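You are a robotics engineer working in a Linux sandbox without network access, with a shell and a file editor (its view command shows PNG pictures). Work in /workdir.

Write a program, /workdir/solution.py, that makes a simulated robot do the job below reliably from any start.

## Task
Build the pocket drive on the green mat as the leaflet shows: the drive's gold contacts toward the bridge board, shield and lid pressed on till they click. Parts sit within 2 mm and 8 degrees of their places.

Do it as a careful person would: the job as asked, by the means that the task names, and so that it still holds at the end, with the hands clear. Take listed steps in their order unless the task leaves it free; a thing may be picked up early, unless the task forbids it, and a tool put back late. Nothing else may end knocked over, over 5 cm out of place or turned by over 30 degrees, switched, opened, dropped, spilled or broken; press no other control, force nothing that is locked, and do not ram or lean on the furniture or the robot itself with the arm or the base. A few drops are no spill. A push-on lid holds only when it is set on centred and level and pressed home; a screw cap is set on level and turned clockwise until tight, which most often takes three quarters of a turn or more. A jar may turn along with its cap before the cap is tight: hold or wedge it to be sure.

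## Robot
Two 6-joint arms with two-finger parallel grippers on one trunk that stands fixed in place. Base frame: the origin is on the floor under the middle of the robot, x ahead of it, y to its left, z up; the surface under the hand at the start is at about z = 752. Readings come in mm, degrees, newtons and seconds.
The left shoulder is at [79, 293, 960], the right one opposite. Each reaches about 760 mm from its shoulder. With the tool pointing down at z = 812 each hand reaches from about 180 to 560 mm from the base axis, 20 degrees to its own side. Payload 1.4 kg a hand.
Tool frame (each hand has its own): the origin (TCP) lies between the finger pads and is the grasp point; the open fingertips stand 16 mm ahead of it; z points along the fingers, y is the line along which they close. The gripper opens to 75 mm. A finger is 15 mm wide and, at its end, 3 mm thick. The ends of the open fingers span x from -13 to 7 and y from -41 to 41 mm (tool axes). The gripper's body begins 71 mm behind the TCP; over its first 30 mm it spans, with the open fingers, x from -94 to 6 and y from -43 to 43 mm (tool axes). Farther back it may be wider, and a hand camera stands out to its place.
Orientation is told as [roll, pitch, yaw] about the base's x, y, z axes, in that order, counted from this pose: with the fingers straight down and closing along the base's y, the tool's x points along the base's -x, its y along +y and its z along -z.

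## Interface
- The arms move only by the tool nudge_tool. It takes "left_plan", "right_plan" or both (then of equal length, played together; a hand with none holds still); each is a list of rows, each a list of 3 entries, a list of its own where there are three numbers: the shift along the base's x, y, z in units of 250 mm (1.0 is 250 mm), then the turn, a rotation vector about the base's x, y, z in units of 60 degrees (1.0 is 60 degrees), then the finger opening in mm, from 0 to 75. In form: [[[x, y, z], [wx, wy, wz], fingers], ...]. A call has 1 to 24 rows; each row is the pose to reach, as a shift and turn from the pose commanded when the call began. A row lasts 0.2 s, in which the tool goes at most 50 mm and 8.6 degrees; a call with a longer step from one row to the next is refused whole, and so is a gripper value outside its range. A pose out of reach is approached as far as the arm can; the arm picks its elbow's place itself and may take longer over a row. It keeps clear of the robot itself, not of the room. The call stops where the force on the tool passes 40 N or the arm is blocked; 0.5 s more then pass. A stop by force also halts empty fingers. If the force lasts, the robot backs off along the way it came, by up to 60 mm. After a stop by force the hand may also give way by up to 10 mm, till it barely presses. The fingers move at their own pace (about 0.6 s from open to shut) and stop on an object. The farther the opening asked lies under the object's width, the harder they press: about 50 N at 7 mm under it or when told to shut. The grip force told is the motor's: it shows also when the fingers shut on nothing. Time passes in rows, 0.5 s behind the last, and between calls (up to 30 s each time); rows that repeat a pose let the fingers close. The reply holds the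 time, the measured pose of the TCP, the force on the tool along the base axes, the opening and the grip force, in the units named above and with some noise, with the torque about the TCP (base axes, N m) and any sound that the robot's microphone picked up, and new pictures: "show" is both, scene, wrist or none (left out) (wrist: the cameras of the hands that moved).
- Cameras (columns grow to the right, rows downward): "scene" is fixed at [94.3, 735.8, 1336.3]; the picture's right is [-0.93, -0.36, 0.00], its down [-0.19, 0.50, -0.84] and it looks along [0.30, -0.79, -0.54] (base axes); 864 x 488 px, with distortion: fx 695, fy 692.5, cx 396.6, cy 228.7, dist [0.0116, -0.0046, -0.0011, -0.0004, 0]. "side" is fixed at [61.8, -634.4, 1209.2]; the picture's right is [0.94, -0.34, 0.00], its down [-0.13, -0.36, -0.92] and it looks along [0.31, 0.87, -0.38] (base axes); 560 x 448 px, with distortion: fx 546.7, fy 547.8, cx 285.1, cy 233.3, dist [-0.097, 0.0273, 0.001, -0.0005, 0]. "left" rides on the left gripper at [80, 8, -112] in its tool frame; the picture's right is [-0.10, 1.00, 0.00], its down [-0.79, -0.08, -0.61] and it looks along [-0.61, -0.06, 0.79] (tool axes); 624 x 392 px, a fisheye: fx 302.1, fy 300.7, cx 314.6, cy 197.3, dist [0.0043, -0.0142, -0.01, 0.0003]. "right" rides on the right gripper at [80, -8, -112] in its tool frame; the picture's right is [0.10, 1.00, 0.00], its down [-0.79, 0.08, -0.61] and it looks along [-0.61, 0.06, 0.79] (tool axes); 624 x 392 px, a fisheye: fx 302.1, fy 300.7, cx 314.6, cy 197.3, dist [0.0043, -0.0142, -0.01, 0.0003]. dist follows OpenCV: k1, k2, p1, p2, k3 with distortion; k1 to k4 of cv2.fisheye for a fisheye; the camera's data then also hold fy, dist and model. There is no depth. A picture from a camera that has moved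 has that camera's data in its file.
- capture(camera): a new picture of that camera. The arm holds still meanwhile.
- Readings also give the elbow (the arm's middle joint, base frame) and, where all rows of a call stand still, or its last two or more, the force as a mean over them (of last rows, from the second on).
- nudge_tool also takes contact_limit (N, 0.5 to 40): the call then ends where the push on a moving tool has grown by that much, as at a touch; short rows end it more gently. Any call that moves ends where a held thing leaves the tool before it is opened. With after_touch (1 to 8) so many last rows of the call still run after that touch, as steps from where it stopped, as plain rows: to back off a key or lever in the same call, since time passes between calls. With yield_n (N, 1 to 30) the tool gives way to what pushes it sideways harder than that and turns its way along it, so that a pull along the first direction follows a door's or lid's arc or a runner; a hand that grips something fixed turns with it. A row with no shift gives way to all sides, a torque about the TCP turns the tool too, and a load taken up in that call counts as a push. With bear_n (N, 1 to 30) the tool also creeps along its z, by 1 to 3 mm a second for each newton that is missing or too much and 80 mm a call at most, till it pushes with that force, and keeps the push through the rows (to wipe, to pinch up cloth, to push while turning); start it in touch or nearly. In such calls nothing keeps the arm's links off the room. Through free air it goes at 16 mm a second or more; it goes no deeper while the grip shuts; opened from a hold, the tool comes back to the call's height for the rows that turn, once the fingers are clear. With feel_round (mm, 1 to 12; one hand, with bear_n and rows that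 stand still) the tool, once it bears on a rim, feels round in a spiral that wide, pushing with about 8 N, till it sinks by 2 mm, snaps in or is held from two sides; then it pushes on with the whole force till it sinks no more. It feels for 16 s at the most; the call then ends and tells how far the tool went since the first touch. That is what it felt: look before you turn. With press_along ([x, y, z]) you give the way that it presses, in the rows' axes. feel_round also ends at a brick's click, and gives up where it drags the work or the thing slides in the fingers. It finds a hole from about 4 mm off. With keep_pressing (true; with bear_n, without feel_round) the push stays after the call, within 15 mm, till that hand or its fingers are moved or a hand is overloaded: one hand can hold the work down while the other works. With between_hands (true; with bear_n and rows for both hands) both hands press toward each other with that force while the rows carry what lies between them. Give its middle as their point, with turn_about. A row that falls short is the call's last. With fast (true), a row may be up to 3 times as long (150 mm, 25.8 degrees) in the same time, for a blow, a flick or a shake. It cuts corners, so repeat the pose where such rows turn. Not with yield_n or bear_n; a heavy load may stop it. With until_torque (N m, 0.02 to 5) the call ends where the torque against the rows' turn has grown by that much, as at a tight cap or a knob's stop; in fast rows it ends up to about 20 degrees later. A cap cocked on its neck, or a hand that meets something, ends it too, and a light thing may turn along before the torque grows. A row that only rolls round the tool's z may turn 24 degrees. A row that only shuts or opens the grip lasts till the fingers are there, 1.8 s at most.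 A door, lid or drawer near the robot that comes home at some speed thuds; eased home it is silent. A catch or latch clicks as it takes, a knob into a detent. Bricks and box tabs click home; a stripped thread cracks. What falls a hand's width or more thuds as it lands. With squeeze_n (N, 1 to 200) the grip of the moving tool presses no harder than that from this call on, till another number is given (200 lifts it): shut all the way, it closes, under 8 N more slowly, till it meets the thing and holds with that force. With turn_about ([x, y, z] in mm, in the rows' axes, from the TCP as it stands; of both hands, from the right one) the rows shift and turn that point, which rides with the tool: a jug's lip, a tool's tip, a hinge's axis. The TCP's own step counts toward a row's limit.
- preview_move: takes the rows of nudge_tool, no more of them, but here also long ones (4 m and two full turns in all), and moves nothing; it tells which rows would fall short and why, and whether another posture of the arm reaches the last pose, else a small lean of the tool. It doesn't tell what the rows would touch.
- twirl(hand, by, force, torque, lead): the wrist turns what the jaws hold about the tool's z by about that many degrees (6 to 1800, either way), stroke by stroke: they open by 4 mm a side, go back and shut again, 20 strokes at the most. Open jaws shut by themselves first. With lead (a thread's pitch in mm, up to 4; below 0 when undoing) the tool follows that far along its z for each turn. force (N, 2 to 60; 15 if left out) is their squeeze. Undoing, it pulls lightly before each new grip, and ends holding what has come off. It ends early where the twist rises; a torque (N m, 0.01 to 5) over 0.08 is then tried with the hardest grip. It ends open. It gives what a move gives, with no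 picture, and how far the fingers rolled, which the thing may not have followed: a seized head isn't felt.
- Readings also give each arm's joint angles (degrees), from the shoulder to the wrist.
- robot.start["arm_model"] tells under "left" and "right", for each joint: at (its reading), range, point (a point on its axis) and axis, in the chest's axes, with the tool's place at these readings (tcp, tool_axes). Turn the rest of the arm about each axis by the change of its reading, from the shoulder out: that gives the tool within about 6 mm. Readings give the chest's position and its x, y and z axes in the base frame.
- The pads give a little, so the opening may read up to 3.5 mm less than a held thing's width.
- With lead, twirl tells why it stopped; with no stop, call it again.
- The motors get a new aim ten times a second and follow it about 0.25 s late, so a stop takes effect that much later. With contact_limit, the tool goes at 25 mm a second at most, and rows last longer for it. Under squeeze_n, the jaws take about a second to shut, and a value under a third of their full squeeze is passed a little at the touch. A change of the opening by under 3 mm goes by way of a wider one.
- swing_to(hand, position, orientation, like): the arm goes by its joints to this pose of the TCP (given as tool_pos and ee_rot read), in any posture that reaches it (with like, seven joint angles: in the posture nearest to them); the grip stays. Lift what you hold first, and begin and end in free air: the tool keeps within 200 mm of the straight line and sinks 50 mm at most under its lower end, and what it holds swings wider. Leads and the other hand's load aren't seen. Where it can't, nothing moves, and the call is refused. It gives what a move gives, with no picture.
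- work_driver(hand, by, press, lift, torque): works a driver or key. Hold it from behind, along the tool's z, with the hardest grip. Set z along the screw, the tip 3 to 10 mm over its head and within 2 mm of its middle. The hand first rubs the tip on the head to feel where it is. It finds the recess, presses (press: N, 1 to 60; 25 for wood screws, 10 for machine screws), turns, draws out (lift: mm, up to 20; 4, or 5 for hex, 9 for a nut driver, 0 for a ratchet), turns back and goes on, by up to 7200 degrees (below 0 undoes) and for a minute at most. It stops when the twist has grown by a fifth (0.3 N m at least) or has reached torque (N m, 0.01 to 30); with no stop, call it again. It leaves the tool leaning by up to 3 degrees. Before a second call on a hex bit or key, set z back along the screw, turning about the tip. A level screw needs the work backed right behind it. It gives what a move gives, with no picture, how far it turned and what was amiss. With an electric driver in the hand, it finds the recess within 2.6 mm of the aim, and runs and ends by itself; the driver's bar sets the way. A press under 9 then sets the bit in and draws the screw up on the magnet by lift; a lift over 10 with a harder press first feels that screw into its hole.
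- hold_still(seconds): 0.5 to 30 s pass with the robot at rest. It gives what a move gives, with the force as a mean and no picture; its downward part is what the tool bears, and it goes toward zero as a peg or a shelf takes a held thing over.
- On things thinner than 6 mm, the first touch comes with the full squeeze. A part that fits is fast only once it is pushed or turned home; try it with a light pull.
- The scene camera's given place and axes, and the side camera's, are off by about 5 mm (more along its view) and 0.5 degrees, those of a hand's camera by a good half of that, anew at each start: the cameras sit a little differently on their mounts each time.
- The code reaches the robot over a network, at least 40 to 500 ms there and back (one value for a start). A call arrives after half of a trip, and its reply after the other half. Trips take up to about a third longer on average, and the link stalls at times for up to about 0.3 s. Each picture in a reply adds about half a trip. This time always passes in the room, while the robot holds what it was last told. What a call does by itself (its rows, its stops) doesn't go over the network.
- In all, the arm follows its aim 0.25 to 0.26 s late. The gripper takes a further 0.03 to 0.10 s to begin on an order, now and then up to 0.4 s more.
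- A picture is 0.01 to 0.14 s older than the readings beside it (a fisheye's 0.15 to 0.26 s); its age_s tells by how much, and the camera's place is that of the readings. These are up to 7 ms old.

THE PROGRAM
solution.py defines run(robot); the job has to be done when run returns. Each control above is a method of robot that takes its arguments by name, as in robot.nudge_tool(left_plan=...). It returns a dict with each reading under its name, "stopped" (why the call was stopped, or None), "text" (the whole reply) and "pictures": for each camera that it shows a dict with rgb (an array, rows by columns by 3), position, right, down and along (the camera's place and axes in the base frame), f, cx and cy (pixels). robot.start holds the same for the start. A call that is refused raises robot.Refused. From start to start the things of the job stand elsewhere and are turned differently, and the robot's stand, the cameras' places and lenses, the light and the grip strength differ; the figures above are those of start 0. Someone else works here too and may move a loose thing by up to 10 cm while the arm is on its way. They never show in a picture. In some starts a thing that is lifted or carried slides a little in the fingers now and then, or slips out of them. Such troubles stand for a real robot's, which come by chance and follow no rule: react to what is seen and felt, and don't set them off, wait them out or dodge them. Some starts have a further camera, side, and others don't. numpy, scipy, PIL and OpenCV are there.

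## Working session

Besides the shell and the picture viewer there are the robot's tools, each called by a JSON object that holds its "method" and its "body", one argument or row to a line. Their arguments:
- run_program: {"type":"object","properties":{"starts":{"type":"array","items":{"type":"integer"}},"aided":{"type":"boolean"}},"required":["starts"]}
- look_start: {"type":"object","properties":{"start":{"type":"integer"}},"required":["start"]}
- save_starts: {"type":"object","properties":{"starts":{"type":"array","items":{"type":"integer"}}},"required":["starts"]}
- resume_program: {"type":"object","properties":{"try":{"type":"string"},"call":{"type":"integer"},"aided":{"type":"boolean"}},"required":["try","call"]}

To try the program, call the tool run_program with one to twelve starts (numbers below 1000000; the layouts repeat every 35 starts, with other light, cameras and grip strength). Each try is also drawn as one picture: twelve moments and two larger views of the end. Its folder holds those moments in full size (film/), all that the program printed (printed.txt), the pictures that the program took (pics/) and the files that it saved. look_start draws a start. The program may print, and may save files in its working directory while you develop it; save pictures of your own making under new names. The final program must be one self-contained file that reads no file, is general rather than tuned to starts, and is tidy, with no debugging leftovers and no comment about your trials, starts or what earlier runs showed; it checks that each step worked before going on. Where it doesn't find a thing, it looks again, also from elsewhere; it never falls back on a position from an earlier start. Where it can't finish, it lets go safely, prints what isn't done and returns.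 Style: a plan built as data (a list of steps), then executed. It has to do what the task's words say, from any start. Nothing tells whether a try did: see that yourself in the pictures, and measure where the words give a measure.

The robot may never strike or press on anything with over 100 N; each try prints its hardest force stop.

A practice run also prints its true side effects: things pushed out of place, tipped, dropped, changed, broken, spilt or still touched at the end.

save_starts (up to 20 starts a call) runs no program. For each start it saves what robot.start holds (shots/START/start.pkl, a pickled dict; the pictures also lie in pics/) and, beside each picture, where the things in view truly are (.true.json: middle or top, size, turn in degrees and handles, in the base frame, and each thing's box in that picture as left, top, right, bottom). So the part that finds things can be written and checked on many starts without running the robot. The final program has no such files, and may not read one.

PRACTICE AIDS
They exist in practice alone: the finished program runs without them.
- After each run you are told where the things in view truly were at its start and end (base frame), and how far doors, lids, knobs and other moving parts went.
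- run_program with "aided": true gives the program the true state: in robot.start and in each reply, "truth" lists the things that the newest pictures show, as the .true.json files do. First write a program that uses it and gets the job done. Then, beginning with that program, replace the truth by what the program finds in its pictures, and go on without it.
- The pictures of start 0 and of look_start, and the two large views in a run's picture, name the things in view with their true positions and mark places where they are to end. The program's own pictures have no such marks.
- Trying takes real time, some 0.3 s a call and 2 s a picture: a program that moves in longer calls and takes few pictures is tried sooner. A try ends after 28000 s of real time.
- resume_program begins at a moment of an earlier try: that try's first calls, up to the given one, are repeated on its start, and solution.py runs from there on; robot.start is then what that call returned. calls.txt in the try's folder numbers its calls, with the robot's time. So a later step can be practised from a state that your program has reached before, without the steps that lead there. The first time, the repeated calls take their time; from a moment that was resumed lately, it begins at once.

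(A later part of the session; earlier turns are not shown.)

```bash
cd /workdir && sed -n 1,280p src/e_world.py
```

```text
# ---------------------------------------------------------------- what is known of the table

def from_state(numbers):
    """The pose of a part from its x, y, z, lean about x and y, and yaw."""
    return pose(numbers[:3], rot((*numbers[3:5], 0)) @ turn_about(2, numbers[5]))


def to_state(T):
    return np.r_[T[:3, 3], to_six(T @ flat(0, 0, 0, -yaw_of(T)))[3:5], yaw_of(T)]


def block_boxes(block):
    """(pose of the foot, half size and height) of the box round a block; a ring gives four."""
    low, high = block.outline.min(0), block.outline.max(0)
    corners = [(low, high)]
    if block.hole is not None:
        (x0, y0), (x1, y1) = block.hole.min(0), block.hole.max(0)
        corners = [(low, (x0, high[1])), (low, (high[0], y0)), ((x1, low[1]), high), ((low[0], y1), high)]
    return [(flat(*np.add(a, b) / 2, 0), (*np.subtract(b, a) / 2, block.z1)) for a, b in corners]


def hits(points, boxes, margin):
    """For each set of points, whether one lies in or under one of the boxes."""
    touched = np.zeros(points.shape[:-2], bool)
    for T, half in boxes:
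        local = carry(inv(T), points)
        touched |= ((np.abs(local[..., :2]) < np.add(half[:2], margin)).all(-1) & (local[..., 2] < half[2] + margin)).any(-1)
    return touched


class Thing:
    """A part. It lies loose (`place` tells where), is held (`in_hand`), or is fitted (`seat`, in the case's frame).

    It is `upset` from when it falls, goes missing or is found askew until it is seen to stand upright on its own.
    """

    def __init__(self, world, kind, score):
        self.world, self.kind, self.score = world, kind, score
        self.slot = slice(len(world.state), len(world.state) + 6)
        self.own_shape, self.riders, self.failed_holds = kind.shape, [], []
        self.holder = self.gripped = self.in_hand = self.seat = self.move = None
        self.measured = self.upset = self.checked = self.pressed = self.clicked = False

    @property
    def shape(self):
        return self.own_shape if self.kind is self.kind.sort else self.kind.shape

    @property
    def place(self):
        if self.seat is not None:
            return self.world.case.place @ self.seat
        if self.holder is not None:
            return self.holder.hand @ self.in_hand
        return from_state(self.world.state[self.slot])

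    @property
    def middle(self):
        return carry(self.place, (0, 0, self.kind.half[2] / 2))

    def covers(self, point, margin):
        return (np.abs(carry(inv(self.place), point)[:2]) < np.add(self.kind.half[:2], margin)).all()


@dataclass
class Sight:
    """A picture of a hand's camera, with the fingers masked."""
    view: View
    arm: Arm
    joints: np.ndarray
    gain: np.ndarray

    @property
    def camera(self):
        return self.arm.camera_at(self.joints, self.arm.errors)


def tinted(fit, gain):
    """Whether the coloured faces of a fitted shape have their colours."""
    votes = {}
    for name, (colour, area) in fit.colours.items():
        tint = TINTS.get(name.split()[0])
        if tint and name.endswith("top"):
            votes.setdefault(tint, []).append((colour_maps(np.maximum(colour, 0), gain)[tint], area))
    return all(sum((share - 0.3) * area for share, area in faces) >= -2 for faces in votes.values())


def believable(fit, kind, gain, least_seen=0.45, clutter=0.0):
    return (fit is not None and fit.misfit < kind.misfit + clutter and fit.seen > least_seen
            and (kind is CASE or tinted(fit, gain)))


def board_end(view, shape, T):
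    """The case's pose the right way round, judged by what is inside it; None if that does not show."""
    view, fittings = view.masked(~INSIDE.cover(view, T)), Shape(shape.blocks[2:])
    poses = [T, T @ flat(0, 0, 0, 180)]
    fits = [refine(view, fittings, T, spread(0.7, 0.7, 0.7, 0.3, 0.3, 0.5), reach=2, steps=3) for T in poses]
    misfits = [1.0 if fit is None else min(fit.misfit, 1.0) for fit in fits]
    trace("board end", misfits)
    return poses[np.argmin(misfits)] if min(misfits) < max(misfits) - 0.15 else None


def identify(view, kind, shape, guess, prior, yaws):
    """The best fit of a shape at a spot, of all the ways in which it may be turned."""
    guesses = [guess @ flat(0, 0, 0, yaw) for yaw in yaws] + [guess @ ROUND_STRIPE] * (kind is LID)
    fits = [refine(view, shape, T, prior, reach=16 if kind.big else 4, fine=False, steps=8 if kind.big else 3)
            for T in guesses]
    rough = sorted(((f, T) for f, T in zip(fits, guesses) if f is not None), key=lambda pair: pair[0].misfit)
    fits = [f for f in (refine(view, shape, T, prior, start=f.T) for f, T in rough[:4]) if f is not None]
    fit = min(fits, key=lambda f: -f.explained if kind is LID else f.misfit, default=None)
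    if kind is CASE and fit is not None:
        T = board_end(view, shape, fit.T)
        return None if T is None else refine(view, shape, T, prior)
    return fit


def fit_noise(fit, kind):
    """Covariance of a fitted pose, with the errors that sharpness and shading cause."""
    along = np.r_[inv(fit.T)[:3, 3], 0, 0, 0] * (0.0025 if kind.big else 0.03)
    return (2 * inv(fit.info + spread(30, 30, 30, 20, 20, 20)) + np.outer(along, along)
            + np.diag(np.square([0.1, 0.1, 0.1, 0.25, 0.25, 0.05])))


class Guess:
    """How a part may lie, pieced together from pictures taken from several sides."""

    def __init__(self, kind, shape, start, sigma, camera_sigma):
        self.kind, self.shape, self.start, self.misfits = kind, shape, start, []
        self.prior = spread(*[sigma] * 3, *[3 * sigma] * 3)
        self.info, self.pull = self.prior / 4, np.zeros(6)
        self.noise = np.diag([camera_sigma ** 2] * 3 + [0.0] * 3)

    @property
    def offset(self):
        return np.linalg.solve(self.info, self.pull)

    @property
    def place(self):
        return self.start @ from_six(self.offset)

    def add(self, view, gain, eye, clutter):
        """Takes in a picture. `eye` is the pose, as the camera has it, of the frame in which the part is placed."""
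        fit = refine(view, self.shape, eye @ self.place, self.prior, reach=8 if self.prior[0, 0] < 0.2 else 4)
        good = believable(fit, self.kind, gain, 0.4, clutter)
        self.misfits.append(fit.misfit if good else 1.0)
        trace("   view", self.kind.name, self.kind.up, fit and to_six(inv(eye @ self.start) @ fit.T), fit and fit.misfit, good)
        if good:
            weight = inv(fit_noise(fit, self.kind) + self.noise)
            self.info, self.pull = self.info + weight, self.pull + weight @ to_six(inv(eye @ self.start) @ fit.T)


class World:
    """One Kalman filter over the errors of both arms and the places of the loose parts, and a map of the free mat."""

    def __init__(self, robot):
        self.robot = robot
        self.arms = [Arm(robot, "left"), Arm(robot, "right")]
        count = len(ERROR_SIGMAS)
        self.slots = {arm: slice(i * count, (i + 1) * count) for i, arm in enumerate(self.arms)}
        self.state = np.concatenate([arm.errors for arm in self.arms])
        self.cov = block_diag(*(arm.error_covariance() for arm in self.arms))
        self.loose, self.fitted, self.fixtures = [], [], []
        self.active, self.bounds = None, None
        self.gains, self.last_joints = {}, {arm: arm.joints for arm in self.arms}
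        self.tip_fits, self.close_looks = {arm: [] for arm in self.arms}, dict.fromkeys(self.arms, 0)
        self.plot = Plot(100, 820, -460, 500, 4.0)
        self.green, self.weight = (np.zeros(self.plot.xy.shape[:2]) for _ in range(2))

    def known(self, sort=None):
        """The loose parts that were seen from close by."""
        return [t for t in self.loose if (t.measured or t.upset) and sort in (None, t.kind.sort)]

    def inside(self, sort):
        return [t for t in self.fitted if t.kind is sort]

    def missing(self, sort):
        return max(0, COUNTS[sort] - len(self.known(sort)) - len(self.inside(sort)))

    @property
    def case(self):
        return next(iter(self.known(CASE)), None)

    # -------- the filter

    def add(self, kind, place, score):
        thing = Thing(self, kind, score)
        self.state, self.cov = np.pad(self.state, (0, 6)), np.pad(self.cov, (0, 6))
        self.put(thing, place, 30, 30)
        self.loose.append(thing)
        return thing

    def put(self, thing, place, sigma, sigma_yaw, resting=True):
        """Forgets where a thing was and takes it to be about here, `resting` level at just this height or not."""
        self.state[thing.slot] = to_state(place)
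        self.cov[thing.slot], self.cov[:, thing.slot] = 0, 0
        height, lean = (1.0, 3.0) if not resting else (0.1, 0.02) if place[2, 3] < TABLE + 1 else (0.3, 0.05)
        self.cov[thing.slot, thing.slot] = np.diag(np.square([sigma, sigma, height, lean, lean, sigma_yaw]))

    def disturb(self, thing, sigma):
        self.cov[thing.slot, thing.slot] += np.diag([sigma, sigma, 0, 0, 0, sigma]) ** 2

    def _loosen(self, arm, factor):
        play = np.r_[self.slots[arm]][PLAY]
        self.cov[play, play] += np.square(factor * ERROR_SIGMAS[PLAY])

    def _share_errors(self):
        for arm, slot in self.slots.items():
            arm.errors = self.state[slot].copy()

    def _expect(self, sight, thing, state):
        """The thing's pose in the camera's frame at this state, and its slope by the state."""
        arm, slot = sight.arm, self.slots[sight.arm]

        def seen(x):
            return inv(arm.camera_at(sight.joints, x[slot])) @ from_state(x[thing.slot])

        T, slope = seen(state), np.zeros((6, len(state)))
        for i in np.r_[slot, thing.slot]:
            nudged = state.copy()
            nudged[i] += 1e-3
            slope[:, i] = to_six(inv(T) @ seen(nudged)) / 1e-3
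        return T, slope

    def _update(self, sight, thing, fit, limit=40.0):
        """Takes in a fitted pose, unless it is at odds with what is known."""
        state = self.state
        for _ in range(2):
            T, slope = self._expect(sight, thing, state)
            surprise = to_six(inv(T) @ fit.T) + slope @ (state - self.state)
            weight = inv(slope @ self.cov @ slope.T + fit_noise(fit, thing.kind))
            gain = self.cov @ slope.T @ weight
            state = self.state + gain @ surprise
        trace("update", thing.kind.name, to_six(inv(self._expect(sight, thing, self.state)[0]) @ fit.T), surprise @ weight @ surprise, fit.misfit, fit.seen)
        if surprise @ weight @ surprise > limit:
            return False
        self.state, self.cov = state, self.cov - gain @ slope @ self.cov
        self._share_errors()
        thing.measured, thing.score = True, 2.0
        self.close_looks[sight.arm] += thing.kind.big
        return True

    def height_doubt(self, arm):
        """Standard deviation of the height of the fingertips where they are now."""
        slot, steps = self.slots[arm], np.eye(len(arm.errors)) * 1e-3
        slope = np.array([(arm.camera_at(arm.joints, arm.errors + step) @ arm.tips - arm.hand)[2, 3] for step in steps])
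        return math.sqrt(slope @ self.cov[slot, slot] @ slope) / 1e-3

    # -------- the mat and what stands on it

    def map_mat(self, view, camera, gain, trust):
        maps, shown = self.plot.paint(view, camera, TABLE, gain, 58 if trust > 1 else 72)
        self.weight = np.where(shown, np.minimum(self.weight, 3) + trust, self.weight)
        self.green += shown * (maps["green"] - self.green) * trust / np.maximum(self.weight, trust)
        self.bounds = None

    def mat_bounds(self):
        """Least and greatest x and y of the green mat."""
        if self.bounds is not None:
            return self.bounds
        green = cv2.morphologyEx((self.green > 0.45).astype(np.uint8), cv2.MORPH_OPEN, np.ones((5, 5), np.uint8))
        count, labels, stats, _ = cv2.connectedComponentsWithStats(green)
        large = [i for i in range(1, count) if stats[i, cv2.CC_STAT_AREA] * self.plot.step ** 2 > 7000]
        if not large:
            raise Trouble("the green mat is not in view")
        points = self.plot.xy[np.isin(labels, large)]
        self.bounds = points.min(0), points.max(0)
        return self.bounds

    def footprint(self, place, half, margin=0.0):
        local = (self.plot.xy - place[:2, 3]) @ place[:2, :2]
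        return (np.abs(local) < np.add(half[:2], margin)).all(-1)

    def free_room(self, mover):
        """For each cell of the map, how far the bare mat reaches round it once this thing is lifted."""
        free = cv2.medianBlur((self.green > 0.5).astype(np.uint8), 3) > 0
        if mover.holder is None and mover.place[2, 3] < TABLE + 5:
            free |= self.footprint(mover.place, mover.kind.half, 12)
        for place, half in self.boxes(mover):
            free &= ~self.footprint(place, half, 2)
```

```bash
cd /workdir && sed -n 281,540p src/e_world.py
```

```text
        return cv2.distanceTransform(np.pad(free, 1).astype(np.uint8), cv2.DIST_L2, 5)[1:-1, 1:-1] * self.plot.step

    def boxes(self, but=None, around=None):
        """Boxes round all that stands on the table. A case that reaches to the point `around` comes in detail."""
        boxes = list(self.fixtures)
        for thing in self.loose:
            if thing.measured and thing is not but and thing.holder is None:
                if thing.kind is CASE and around is not None and thing.covers(around, 25):
                    boxes += [(thing.place @ T, half) for block in thing.shape.blocks for T, half in block_boxes(block)]
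                else:
                    boxes.append((thing.place, thing.kind.half))
        return boxes

    def level_at(self, point, but):
        """Height of what a part would rest on at this point."""
        return max([TABLE] + [T[2, 3] + half[2] for T, half in self.boxes(but, point)
                              if (np.abs(carry(inv(T), point)[:2]) < half[:2]).all()])

    def clutter(self, thing, point):
        """How much worse a small part at this point may fit, for the mat's edge or other things that show behind it."""
        low, high = self.mat_bounds()
        at_edge = np.minimum(point[:2] - low, high - point[:2]).min() < 25
        crowded = point[2] < TABLE + 5 and hits(np.array([[(*point[:2], TABLE)]]), self.boxes(thing), 20.0)[0]
        return 0.16 * (not thing.kind.big and (at_edge or crowded))

    def taken(self, point, kind):
        """Whether a known part of another kind lies at a spot."""
        return any(t.covers(point, 4) for t in self.loose if t.measured and t.kind is not kind and t.holder is None)

    # -------- pictures

    def see(self, arm):
        """Takes in the picture of the arm's last reply."""
        view = View(arm.reply["pictures"][arm.name])
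        keep = np.ones(len(self.state))
        keep[self.slots[arm]][PLAY] = math.exp(-0.4 - np.abs(arm.joints - self.last_joints[arm]).mean() / 10)
        self.last_joints[arm] = arm.joints
        self.state, self.cov = self.state * keep, self.cov * np.outer(keep, keep)
        self.cov[self.slots[arm], self.slots[arm]] += np.diag((1 - keep[self.slots[arm]] ** 2) * ERROR_SIGMAS ** 2)
        self._share_errors()
        gain = mat_gain(view.rgb)
        if gain is not None or arm not in self.gains:
            self.gains[arm] = np.ones(3, np.float32) if gain is None else gain
        if len(self.tip_fits[arm]) < 5 and arm.held is None and arm.width > 50:
            self._find_tips(arm, view)
        fingers = Shape(finger_blocks(arm.width, body=True)).cover(view, arm.tips, 2)
        fingers[275:] = True
        sight = Sight(view.masked(fingers), arm, arm.joints, self.gains[arm])
        if self.close_looks[arm] >= 2 and arm.held is None:
            self.map_mat(sight.view, sight.camera, sight.gain, 10.0)
        return sight

    def _find_tips(self, arm, view):
        """Measures where the fingertips are in the camera's frame."""
        lower = np.zeros((view.height, view.width), bool)
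        lower[232:] = True
        fit = refine(view.masked(lower), Shape(finger_blocks(arm.width)), inv(arm.mount),
                     spread(4, 4, 4, 0.2, 0.1, 0.2), reach=16)
        if fit is not None and fit.misfit < 0.5:
            self.tip_fits[arm].append(to_six(arm.mount @ fit.T))
            arm.tips = inv(arm.mount) @ from_six(np.median(self.tip_fits[arm], 0))
            trace("tips", arm.name, self.tip_fits[arm][-1], fit.misfit)

    def candidates(self, view, camera, gain, kind, level, near=None, radius=400.0, alone=True):
        """(score, pose) of what looks like this kind of part, standing at this level over the mat."""
        low, high = self.mat_bounds()
        beyond = 14 if alone or kind is BOARD else 45
        low, high = low - beyond, high + beyond
        if near is not None:
            low, high = np.maximum(low, near - radius), np.minimum(high, near + radius)
        if (high - low).min() < 20:
            return []
        plot = Plot(low[0], high[0], low[1], high[1], 3.0 if kind.big else 2.0)
        maps, _ = plot.paint(view, camera, level + kind.face, gain, 72)
        found = [(score, flat(x, y, level, yaw))
                 for score, x, y, yaw in plot.search(maps, kind, 6 if kind is BUMPER else 3, alone)]
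        return [(score, T) for score, T in found if (score > 0.42 and not self.taken(T[:3, 3], kind) if alone else score > 0.3)]

    def glance(self, view, camera, gain):
        """Notes what a far picture seems to show of the missing parts, to be checked from close by."""
        for kind in filter(self.missing, COUNTS):
            for score, place in self.candidates(view, camera, gain, kind, ON_REST if kind in ON_TRAY else TABLE):
                same = [t for t in self.loose if t.kind is kind and apart(t.place, place)[0] < 18 + 0.4 * kind.radius]
                if not same:
                    self.add(kind, place, score)
                elif not same[0].measured:
                    same[0].score = min(1.9, max(same[0].score, score) + 0.1)

    @staticmethod
    def _without_held(sight):
        held = sight.arm.held
        return sight.view.masked(held.shape.cover(sight.view, sight.arm.tips @ held.in_hand, 3)) if held else sight.view

    def in_view(self, sight, thing):
        """The share of a thing that the picture should show."""
        local = carry(inv(sight.camera) @ thing.place, thing.kind.shape.points)
        pixels = sight.view.project(local)
        pixels = pixels[sight.view.inside(pixels, 6) & (local[:, 2] > 0)].astype(int)
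        return (~self._without_held(sight).hidden[pixels[:, 1], pixels[:, 0]]).sum() / len(local)

    def measure(self, sight, thing, least_seen=0.45, insist=True):
        """Fits a thing about where it is expected, and takes the result in; to `insist`, even if it has shifted."""
        T, slope = self._expect(sight, thing, self.state)
        doubt = 2 * slope @ self.cov @ slope.T + np.diag([1.0, 1.0, 1.0, 0.5, 0.5, 1.0])
        reach = 2 * sight.view.focal[0] * math.sqrt(np.trace(doubt[:3, :3])) / norm(T[:3, 3])
        fit = refine(self._without_held(sight), thing.shape, T, inv(doubt), reach=min(max(reach, 4), 16))
        trace_fit(sight, thing.shape, fit, T, 'measure ' + thing.kind.name)
        clutter = max(0.2 * thing.upset, 0.1 * (sight.arm.held is not None), self.clutter(thing, thing.place[:3, 3]))
        if believable(fit, thing.kind, sight.gain, least_seen, clutter):
            if self._update(sight, thing, fit):
                return True
            if insist:
                self.disturb(thing, 2.0)
                self._loosen(sight.arm, 3.0)
                return self._update(sight, thing, fit)
        trace("not measured", thing.kind.name, fit and (fit.misfit, fit.seen, tinted(fit, sight.gain)))
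        return False

    def steady(self, sight, but=None):
        """Corrects the arm's errors by the large parts that show well and lie undisturbed."""
        for thing in self.known():
            covered = any(t.upset and t.kind.big and norm(t.middle - thing.middle) < 100 for t in self.loose)
            if (thing.kind.big and thing is not but and thing.holder is None and not covered
                    and norm(thing.middle - sight.camera[:3, 3]) < 320 and self.in_view(sight, thing) > 0.7):
                self.measure(sight, thing, insist=False)

    def hunt(self, sight, thing, radius=140.0):
        """Searches a picture for a thing that is not just where it was expected; the nearest of its kind will do."""
        view, kind, before = self._without_held(sight), thing.kind, thing.place
        found = self.candidates(view, sight.camera, sight.gain, kind, before[2, 3], before[:2, 3], radius)
        twins = [t for t in self.known(kind) if t is not thing]
        lean = 0.7 if self.close_looks[sight.arm] >= 2 else 3.0
        yaws = {CASE: (0, 180), BUMPER: range(0, 360, 30), SHIELD: (0, 30, 60)}.get(kind, (0,))
        for _, guess in sorted(found, key=lambda c: apart(before, c[1])[0] - 60 * c[0]):
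            if any(apart(t.place, guess)[0] < 12 for t in twins):
                continue
            fit = identify(view, kind, thing.shape, inv(sight.camera) @ guess, spread(8, 8, 3 * lean, lean, lean, 20), yaws)
            trace("identify", kind.name, guess[:2, 3], fit and (fit.misfit, fit.seen, tinted(fit, sight.gain)))
            if not believable(fit, kind, sight.gain, clutter=self.clutter(thing, guess[:3, 3])):
                continue
            trace_fit(sight, thing.shape, fit, fit.T, 'hunt ' + thing.kind.name)
            place = sight.camera @ fit.T
            self.put(thing, flat(*place[:2, 3], guess[2, 3], yaw_of(place)), 30, 30)
            if self._update(sight, thing, fit):
                return True
            self.put(thing, before, 30, 30)
        return False

    def spot(self, sight, thing, least_seen=0.45):
        """Measures a known thing, which may have been shifted on the mat. Tells whether it was found."""
        return self.measure(sight, thing, least_seen) or (thing.place[2, 3] < TABLE + 1 and self.hunt(sight, thing))

    def search(self, sight, thing):
        """Guesses at how an upset part lies, at the spot of a picture that looks most like it."""
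        sort, view, eye, best = thing.kind.sort, sight.view, inv(sight.camera), []
        for other in self.loose + self.fitted:
            alike = [b for b in other.kind.shape.blocks if b.name.split()[0] in LOOKALIKES.get(sort, ())]
            if alike and other.measured:
                view = view.masked(Shape(alike).cover(view, eye @ other.place, 4))
        for _, guess in self.candidates(view, sight.camera, sight.gain, sort, TABLE, alone=False)[:3]:
            ray, level = sight.camera[:3, 3] - carry(guess, (0, 0, sort.face)), TABLE
            for _ in range(2):
                level = self.level_at(guess[:3, 3] + ray * (level - TABLE) / ray[2], thing)
            guess, found = moved(guess, ray * (level - TABLE) / ray[2]), []
            for kind in LIES[sort]:
                shape = thing.own_shape if kind is sort else kind.shape
                yaws = (0, 180) if kind.big else range(0, kind.period, 30)
                fit = identify(sight.view, kind, shape, eye @ guess, spread(8, 8, 12 if kind.big else 3, 8, 8, 20), yaws)
                trace("search", kind.name, kind.up, guess[:3, 3], fit and (fit.misfit, fit.seen, tinted(fit, sight.gain)))
                if believable(fit, kind, sight.gain, 0.7, 0.25):
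                    found.append((fit.misfit, Guess(kind, shape, sight.camera @ fit.T, 2.5, 0.6)))
            if found and (not best or min(m for m, _ in found) < min(m for m, _ in best)):
                best = found
        return [guess for _, guess in sorted(best, key=lambda pair: pair[0])]

    def adopt(self, thing, guess):
        """Takes a guess for the truth. The thing stays upset unless it stands upright on the mat or on its rest."""
        place, kind = guess.place, guess.kind
        middle = carry(place, (0, 0, kind.half[2] / 2))
        on_tray = kind in ON_TRAY and hits(np.array([[(*middle[:2], TABLE)]]), self.fixtures, 0.0)[0]
        level = ON_REST if on_tray else self.level_at(middle, thing)
        resting = tilt_of(place) < (2.0 if kind.big else 7.0) and place[2, 3] < level + 3.5
        if resting or tilt_of(place) > 25:
            place = flat(*middle[:2], level if resting else middle[2] - kind.half[2] / 2, yaw_of(place))
        place[2, 3] = max(place[2, 3], TABLE)
        thing.kind, thing.measured = kind, True
        thing.upset = not (resting and kind is kind.sort and (on_tray or level == TABLE))
        self.put(thing, place, 2, 3, resting)

    def lose(self, thing):
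        """Notes that a thing is no longer where or as it should be."""
        place = thing.place
        if thing.holder is not None:
            thing.holder.held = thing.holder = None
            place = flat(*place[:2, 3], TABLE, yaw_of(place))
        if thing.seat is not None:
            self.fitted.remove(thing)
            self.loose.append(thing)
            thing.seat = None
            self._furnish_case()
        thing.measured, thing.upset = False, True
        self.put(thing, place, 30, 30)

    # -------- parts in the hand and in the case

    def take(self, arm, thing, in_hand):
        if thing.holder is None and thing.place[2, 3] < TABLE + 1:
            self.green[self.footprint(thing.place, thing.kind.half, 10)] = 1.0
        arm.held, arm.held_width, thing.holder, thing.in_hand, thing.gripped = thing, arm.width, arm, in_hand, in_hand

    def release(self, arm):
        thing, place = arm.held, arm.held.place
        arm.held = thing.holder = None
        self.put(thing, flat(*place[:2, 3], TABLE, yaw_of(place)), 3, 4)

    def measure_held(self, sight):
        """Fits the part in the fingers. A small part keeps its height and lean there, which one picture cannot tell."""
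        arm, thing, fit = sight.arm, sight.arm.held, None
        if thing.kind.big:
            prior, reaches = seen_from(thing.gripped, spread(2, 0.4, 0.8, 0.7, 3, 1)), (1, 4, 8)
        else:
            prior, reaches = seen_from(flat(0, 0, 0, yaw_of(thing.gripped)), spread(3, 0.3, 0.005, 0.005, 0.005, 0.7)), (4,)
        for reach in reaches:
            if reach < 8 or fit is None or fit.misfit > 0.42:
                other = refine(sight.view, thing.shape, arm.tips @ thing.gripped, prior, reach, start=arm.tips @ thing.in_hand)
                if fit is None or (other is not None and other.misfit < fit.misfit - 0.005 * reach):
                    fit = other
        trace_fit(sight, thing.shape, fit, arm.tips @ thing.gripped, 'held ' + thing.kind.name)
        return inv(arm.tips) @ fit.T if believable(fit, thing.kind, sight.gain, 0.07, 0.12) else None

    def without_neighbours(self, sight, thing):
        """The picture without the other fitted parts, as far as they stand beside this one."""
        eye, others = inv(sight.camera), [t for t in self.fitted if t is not thing and t.kind is not SHIELD]
        hidden = np.any([t.shape.cover(sight.view, eye @ t.place, 1) for t in others] + [sight.view.hidden], 0)
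        return sight.view.masked(hidden & ~thing.shape.cover(sight.view, eye @ thing.place, 2))

    def fit_in(self, thing, seat):
        if thing in self.loose:
            self.loose.remove(thing)
            self.fitted.append(thing)
        thing.seat = flat(*seat[:3, 3], yaw_of(seat))
        self._furnish_case()

    def fasten(self, thing, carrier):
        """Makes a part that has snapped onto another one a piece of it."""
        place = inv(carrier.seat) @ thing.seat
        carrier.own_shape = Shape(carrier.shape.blocks + [block.at(place) for block in thing.shape.blocks])
        carrier.riders = [(place, thing.kind.half)]
        self._furnish_case()

    def _furnish_case(self):
        parts = [t for t in self.fitted if not (t.kind is SHIELD and t.clicked)]
        self.case.own_shape = Shape(CASE.shape.blocks + [b.at(t.seat) for t in parts for b in t.shape.blocks])
```

```bash
cd /workdir && cat src/f_plan.py
```

```text
# ---------------------------------------------------------------- choosing arms, grips and places

PITCHES = (0, 8, -8, 16, -16, 24, -24, 32, 38, -40)
ROLLS = {DRIVE: (0, 5, -5, 9, -9, 13, -13), LID: (0, 4, -4, 6.5, -6.5)}
PICK_GAPS, RELEASE_GAP = (12.0, 6.5), 5.5
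DETOUR = 6.0
TIP_OVER = 80.0
# The lower edges of the gripper's body and of the camera, in the hand's frame.
BULK = np.array([(x, y, 87.0) for x in (-6, 94) for y in (-43, -14, 14, 43)] + [(-100, y, 108.0) for y in (-28, 0, 28)])

OVERSHOOT = 2.5
TOUCH_SPOT = (-11.0, 0.0, FLOOR)
# The lid and the drive go in one end first. Their ways, as (shift outward, height, lean) of that end's edge:
LID_EDGE, LID_HOOKED = 53.2, (2.0, 3.0, 4.5)
LID_WAY = [(0.0, 3.0, 4.5), (-2.2, 3.0, 4.5), (-4.5, 3.0, 4.5), (-5.0, 2.2, 3.0), (-5.0, 1.4, 1.5), (-4.8, 0.0, 0.0),
           (-4.6, -OVERSHOOT, 0.0)]
DRIVE_HOVER, DRIVE_HOOKED = (-2.3, 12.0, 4.5), (-2.3, 5.5, 4.5)
DRIVE_WAY_IN = [(-0.3, 5.5, 4.5), (1.6, 5.5, 4.5), (1.6, 5.0, 4.5), (1.4, 2.5, 4.5), (1.2, 0.0, 4.5)]
DRIVE_WAY_DOWN = [(0.8, -0.5, 3.0), (0.5, -1.0, 1.5), (0.3, -1.5, 0.0), (0.3, -OVERSHOOT, 0.0)]


def end_first(seat, edge, step):
    """A part's pose near its seat, with the end at x = `edge` lower than the other."""
    (shift, height, lean), way = step, np.sign(edge)
    return seat @ pose((edge + shift * way, 0, height), (0, lean * way, 0)) @ flat(-edge, 0, 0)


def lid_aside(seat, grip):
    """A pose of the held lid from which the camera sees one end of the case."""
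    return moved(seat, (0, 0, 14.0)) @ grip @ flat(24, 0, 0) @ inv(grip)


def stations(kind, seat, grip):
    """The poses in the case, besides its seat, that a part passes while it is fitted."""
    if kind is LID:
        return [lid_aside(seat, grip), end_first(seat, LID_EDGE, LID_HOOKED)]
    if kind is DRIVE:
        return [end_first(seat, edge * kind.half[0], DRIVE_HOOKED) for edge in (1, -1)]
    return [pose(TOUCH_SPOT, seat[:3, :3])]


@functools.lru_cache(None)
def finger_points(opening):
    """Points on the lower part of both fingers, in the hand's frame."""
    points = []
    for z in (0, 1, 3, 5, 8, 12, 18, 25):
        back, thickness = np.interp(z, (0, 1, 25), (4.8, 6.7, 26.9)), np.interp(z, (0, 1, 25), (2.3, 2.7, 7.5))
        for share in np.linspace(0, 1, 6):
            outer = thickness + share * (min(thickness, 3) - thickness)
            points += [(share * (back + 5.5) - 5.5, s * (opening / 2 + y), z) for s in (1, -1) for y in (0, outer)]
    return np.array(points)


class Grips:
    """All ways to hold a kind of part. Those that lean or are off centre cost more; they serve to reach farther.

    `picks` are the hand poses for taking the part up; they differ from `poses` where the hand rolls sideways for that.
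    """

    def __init__(self, kind):
        ways = []
        for number, hold in enumerate(kind.holds):
            T, width = hold.pose, hold.width
            slides = (0, 14, -14, 28, -28) + (40, -40) * (kind is not DRIVE) if width > 50 else (0,)
            pitches = [pitch for pitch in PITCHES if abs(pitch) <= hold.pitch and (pitch > -30 or not kind.big)]
            for pitch, slide, roll in itertools.product(pitches, slides, ROLLS.get(kind, (0,))):
                raised = max(0.0, 5.5 * abs(math.sin(math.radians(pitch))) - hold.sink)
                lean = pose((slide, 0, raised), (0, -pitch, 0))
                sink = max(0.0, T[2, 3] + width / 2 * abs(math.sin(math.radians(roll))) - kind.half[2] + 3.2)
                cost = hold.cost + (pitch / 9) ** 2 + (slide / 16) ** 2 + T[2, 3] / 10 + 2.5 * abs(roll)
                ways.append((T @ lean, T @ pose((0, 0, -sink * bool(roll)), (roll, 0, 0)) @ lean, width, cost, number,
                             hold.firm and abs(pitch) <= 8 and abs(slide) <= 14 and not roll))
        self.poses, self.picks, self.widths, self.costs, self.holds, self.exact = map(np.array, zip(*ways))
        self.on_pick = [np.array([carry(T, np.vstack([finger_points(min(75.0, width + gap)), BULK]))
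                                  for T, width in zip(self.picks, self.widths)]) for gap in PICK_GAPS]

    def fingers(self, gap):
        return np.array([carry(T, finger_points(width + gap)) for T, width in zip(self.poses, self.widths)])


@dataclass
class Move:
    """One arm takes a part by a grip to a goal: a spot on the mat or, if `seat` is given, a seat in the case."""
    cost: float
    arm: Arm
    thing: Thing
    hold: int
    pick: np.ndarray
    grip: np.ndarray
    width: float
    opening: float
    goal: np.ndarray
    seat: np.ndarray = None
    final: bool = True


class Planner:
    def __init__(self, world):
        self.world = world
        self.grips = {kind: Grips(kind) for kinds in LIES.values() for kind in kinds}

    def strain(self, arm, hands, margin=0.0):
        """Cost of true hand poses: 0 well within reach, infinite out of it or too near the leaflet's stand."""
        room = arm.room(hands) - margin
        bulk = BULK @ np.swapaxes(hands[..., :3, :3], -1, -2) + hands[..., None, :3, 3]
        clear = (bulk[..., 0] - 0.4 * (bulk[..., 2] - TABLE) < self.world.mat_bounds()[1][0] + 30).all(-1)
        costs = np.where((room > 3) & clear, np.square(np.maximum(0, 14 - room) / 7), np.inf)
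        if bulk[..., 2].min() < TABLE + 32:
            costs = costs + 30.0 * hits(bulk, self.world.boxes(), 6.0) + np.where(bulk[..., 2].min(-1) < TABLE + 7, np.inf, 0)
        shortfalls = sum((norm(hands[..., :3, 3] - T[:3, 3], axis=-1) < 25)
                         & (norm(hands[..., :3, :3] - T[:3, :3], axis=(-2, -1)) < 0.35) for T in arm.shortfalls)
        return costs + np.where(shortfalls > 1, np.inf, 15.0 * shortfalls)

    def goal_strain(self, arm, kind, goals, grips, seat=None):
        """Cost of holding a part at goals. If these are poses of a seat, the work round it has to be in reach too."""
        if seat is None:
            return self.strain(arm, goals @ grips)
        return np.max([self.strain(arm, goals @ grips, 7.0)]
                      + [self.strain(arm, goals @ (inv(seat) @ T @ grips)) for T in stations(kind, seat, grips)], 0)

    def crowding(self, thing):
        """For each opening and each grip, the cost of what stands in the fingers' way where a thing lies."""
        place, costs = thing.place, []
        boxes = self.world.boxes(thing, thing.middle) + [(place @ T, half) for T, half in thing.riders]
        boxes = [(T, half) for T, half in boxes if norm(T[:2, 3] - place[:2, 3]) < 130 + norm(half[:2])]
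        for points in self.grips[thing.kind].on_pick:
            fingers = carry(place, points)
            costs.append(2.0 * len(costs) + 2.0 * hits(fingers, boxes, 4.0)
                         + 30.0 * hits(fingers, boxes, 0.5) + np.where(fingers[..., 2].min(1) < TABLE - 1, np.inf, 0))
        return np.array(costs)

    def pick_costs(self, arm, thing, crowding):
        """Cost of each grip on a thing where it lies."""
        grips = self.grips[thing.kind]
        failures = sum(12.0 * (grips.holds == hold) for hold in thing.failed_holds)
        return grips.costs + crowding.min(0) + failures + self.strain(arm, thing.place @ grips.picks)

    def seat_costs(self, kind, seat):
        """Cost of each grip at a seat: the fingers have to find room, and the camera has to see the case."""
        grips = self.grips[kind]
        earlier = [k for k in list(SEATS)[:list(SEATS).index(kind)] if not self.world.inside(k)]
        blocks = self.world.case.shape.blocks + [b.at(T) for k in earlier for T in SEATS[k][:COUNTS[k]] for b in k.shape.blocks]
        boxes = [box for block in blocks for box in block_boxes(block)]
        fingers = carry(seat, np.concatenate([grips.fingers(0), grips.fingers(RELEASE_GAP)], 1)[grips.exact])
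        hidden = np.maximum(0, inv(seat @ grips.poses[grips.exact])[:, 0, 3]) / 12
        costs = np.full(len(grips.exact), np.inf)
        costs[grips.exact] = np.where(hits(fingers, boxes, 0.5), np.inf, hidden + 1.5 * hits(fingers, boxes, 1.5))
        return costs

    def carry_costs(self, arm, kind, costs, goals, seat=None):
        """Cost of each goal with each grip; only the cheapest grips are worked out."""
        chosen = [i for i in np.argsort(costs)[:16] if np.isfinite(costs[i])]
        total = np.full((len(goals), len(costs)), np.inf)
        for i in chosen:
            total[:, i] = costs[i] + self.goal_strain(arm, kind, goals, self.grips[kind].poses[i], seat)
        return total

    def best_move(self, thing, goals, extra=0.0, grip_costs=0.0, seat=None):
        """The cheapest move of a thing to one of these goals, each with its extra cost."""
        grips, crowding, moves = self.grips[thing.kind], self.crowding(thing), []
        for arm in self.world.arms:
            costs = self.carry_costs(arm, thing.kind, self.pick_costs(arm, thing, crowding) + grip_costs, goals, seat)
            costs += np.reshape(extra, (-1, 1)) + 0.3 * (arm is not self.world.active)
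            goal, i = np.unravel_index(costs.argmin(), costs.shape)
            opening = min(75.0, grips.widths[i] + PICK_GAPS[crowding[:, i].argmin()])
            moves.append(Move(costs[goal, i], arm, thing, grips.holds[i], grips.picks[i], grips.poses[i], grips.widths[i],
                              opening, goals[goal], seat))
        return min(moves, key=lambda move: move.cost)

    def free_spots(self, thing):
        """Poses on the mat where a thing would lie with room for the fingers round it, and how cramped they are."""
        world, kind = self.world, thing.kind
        room, (low, high) = world.free_room(thing), world.mat_bounds()
        spots = np.array([flat(x, y, TABLE, yaw) for x in np.arange(low[0] + 30, high[0] - 30, 18)
                          for y in np.arange(low[1] + 30, high[1] - 30, 18) for yaw in range(0, 360, 30)])
        outline = np.array([(x * kind.half[0], y * kind.half[1], 0, 1) for x in np.linspace(-1, 1, 7) for y in (-1, 0, 1)])
        cells = np.round(((spots @ outline.T)[:, :2] - world.plot.corner[:, None]) / world.plot.step).astype(int)
        least = room[np.clip(cells[:, 0], 0, room.shape[0] - 1), np.clip(cells[:, 1], 0, room.shape[1] - 1)].min(1)
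        roomy = least >= min(16, least.max())
        return spots[roomy], np.square(np.maximum(0, 34 - least[roomy]) / 12) + np.where(least.max() < 6, np.inf, 0)

    def handy_spots(self, thing):
        """Free spots, each with a cost that is low where both arms get at it well and it is not far."""
        spots, cramped = self.free_spots(thing)
        reach = [self.strain(arm, spots @ self.grips[thing.kind].poses[0]) for arm in self.world.arms]
        far = norm(spots[:, :2, 3] - thing.place[:2, 3], axis=1) / 300
        return spots, cramped + far, np.minimum(reach, 10).sum(0)

    def onward_costs(self, kind, spots, targets):
        """For each spot, the least cost of taking a part from there to one of the (goal, grip costs, seat) targets."""
        grips, best = self.grips[kind], np.full(len(spots), np.inf)
        for arm in self.world.arms:
            at_goal = np.min([grips.costs + costs + self.goal_strain(arm, kind, goal, grips.poses, seat)
                              for goal, costs, seat in targets], 0)
            best = np.minimum(best, self.carry_costs(arm, kind, at_goal, spots).min(1))
        return best

    def by_way_of_mat(self, thing, targets):
        """The move to a free spot from which the targets are best reached; failing that, to a handier spot."""
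        spots, costs, unhandy = self.handy_spots(thing)
        onward = np.minimum(self.onward_costs(thing.kind, spots, targets), 30 + unhandy)
        move = self.best_move(thing, spots, costs + onward)
        move.cost, move.final = move.cost + DETOUR, False
        return move

    def toward_seat(self, things, seats):
        """The next move that gets one of these things into one of these seats."""
        targets = [(self.world.case.place @ seat, self.seat_costs(things[0].kind, seat), seat) for seat in seats]
        moves = [self.best_move(thing, goal[None], 0.0, costs, seat) for thing in things for goal, costs, seat in targets]
        if min(move.cost for move in moves) > DETOUR + 1:
            moves += [self.by_way_of_mat(thing, targets) for thing in things]
        return reachable(min(moves, key=lambda move: move.cost))

    def toward_upright(self, thing):
        """The next move for an upset part: onto the free mat, and tipped over toward upright if that can be done."""
        kind, grips = thing.kind, self.grips[thing.kind]
        spots, costs, unhandy = self.handy_spots(thing)
        tips = []
        if kind is not kind.sort and tilt_of(thing.place) < 12:
            axes = [np.array(axis, float) for axis in ((1, 0, 0), (-1, 0, 0), (0, 1, 0), (0, -1, 0))]
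            for axis in (a for a in axes if (rot(90 * a) @ kind.up)[2] > kind.up[2] + 0.5):
                turn = pose(turn=TIP_OVER * axis)
                turn[2, 3] = -carry(turn, kind.shape.points)[:, 2].min()
                fitting = (np.abs(grips.poses[:, :3, 1] @ axis) > 0.9) & ((turn @ grips.poses)[:, 2, 2] > 0.72)
                tips.append(self.best_move(thing, spots @ turn, costs + unhandy / 2, np.where(fitting, 0.0, np.inf)))
        tip = min(tips, key=lambda move: move.cost, default=None)
        if tip is not None and tip.cost < 44:
            return tip
        clear = np.minimum(norm(spots[:, :2, 3] - thing.place[:2, 3], axis=1), 60)
        return reachable(self.best_move(thing, spots, 2 * costs + unhandy - clear / 10 * bool(tips)))

    def rest_for(self, arm):
        """A free spot for the part that an arm holds."""
        thing = arm.held
        spots, costs, unhandy = self.handy_spots(thing)
        costs = costs + unhandy / 2 + self.strain(arm, spots @ thing.move.grip)
        return reachable(dataclasses.replace(thing.move, cost=costs.min(), goal=spots[costs.argmin()], seat=None))

    def site_costs(self, sites, todo):
        """For each pose of the case, about what the work that is left would cost. `todo` holds (kind, seats) pairs."""
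        total = np.zeros(len(sites))
        crowding = {thing: self.crowding(thing) for thing in self.world.known()}
        picks = {(arm, thing): self.pick_costs(arm, thing, crowding[thing]) for arm in self.world.arms for thing in crowding}
        for kind, seats in todo:
            best = np.full(len(sites), np.inf)
            for seat in seats:
                at_seat = self.seat_costs(kind, seat)
                for arm in self.world.arms:
                    direct = np.min([picks[arm, t] for t in self.world.known(kind)] + [self.grips[kind].costs + DETOUR], 0)
                    best = np.minimum(best, self.carry_costs(arm, kind, direct + at_seat, sites @ seat, seat).min(1))
            total += best
        return total

    def toward_site(self, todo, content):
        """The next move of the case toward a good place to build, or None if it may stay.

        If `content`, it stays wherever the work can be done at all.
        """
        case = self.world.case
        stay = self.site_costs(case.place[None], todo)[0]
        if content and np.isfinite(stay):
            return None
        spots, cramped = self.free_spots(case)
        costs = self.site_costs(spots, todo) + cramped
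        if stay <= costs.min() + 2 * DETOUR and np.isfinite(stay):
            return None
        if not np.isfinite(costs).any():
            raise Trouble("there is no free place within reach for the case")
        move = self.best_move(case, spots, costs)
        if move.cost > costs.min() + 40:
            move = self.by_way_of_mat(case, [(spots[i], costs[i] - costs.min(), None) for i in np.argsort(costs)[:12]])
        return None if stay <= move.cost + DETOUR / 2 and np.isfinite(stay) else reachable(move)

    def viewpoint(self, arm, point, distance, unlike=()):
        """(cost, hand pose) from which the arm's camera sees a point well, if possible turned away from some yaws."""
        eye, hands, costs = inv(arm.tips)[:3, 3], [], []
        leans = [*itertools.product((0, 12, 24, -12), (0,), (16, 25)), (36, 0, 16), (42, 0, 16)]
        leans += itertools.product((0, 18), (25, -25, 40, -40), (20,))
        for (pitch, roll, slant), yaw in itertools.product(leans, range(0, 360, 15)):
            ray = np.array([math.sin(math.radians(slant)), 0, -math.cos(math.radians(slant))])
            turn = turn_about(2, yaw) @ turn_about(0, roll) @ turn_about(1, -pitch)
            hands.append(pose(point - turn @ (eye + distance * ray), turn))
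            hands[-1][2, 3] = max(hands[-1][2, 3], CARRY_HEIGHT + 4 + 0.6 * abs(roll))
            alike = sum(max(0, 90 - abs(wrap(yaw - other))) / 15 for other in unlike)
            costs.append((pitch / 12) ** 2 + (roll / 10) ** 2 + slant / 30 + alike)
        hands = np.array(hands)
        joints = arm.joints_for(hands)
        costs = costs + self.strain(arm, hands) + np.abs(joints - arm.joints).mean(1) / 40 + np.abs(joints[:, 5]) / 150
        return costs.min() + 1.5 * (arm is not self.world.active), hands[costs.argmin()]


def reachable(move):
    if not np.isfinite(move.cost):
        raise Trouble(f"no way was found to move the {move.thing.kind.name}")
    return move
```

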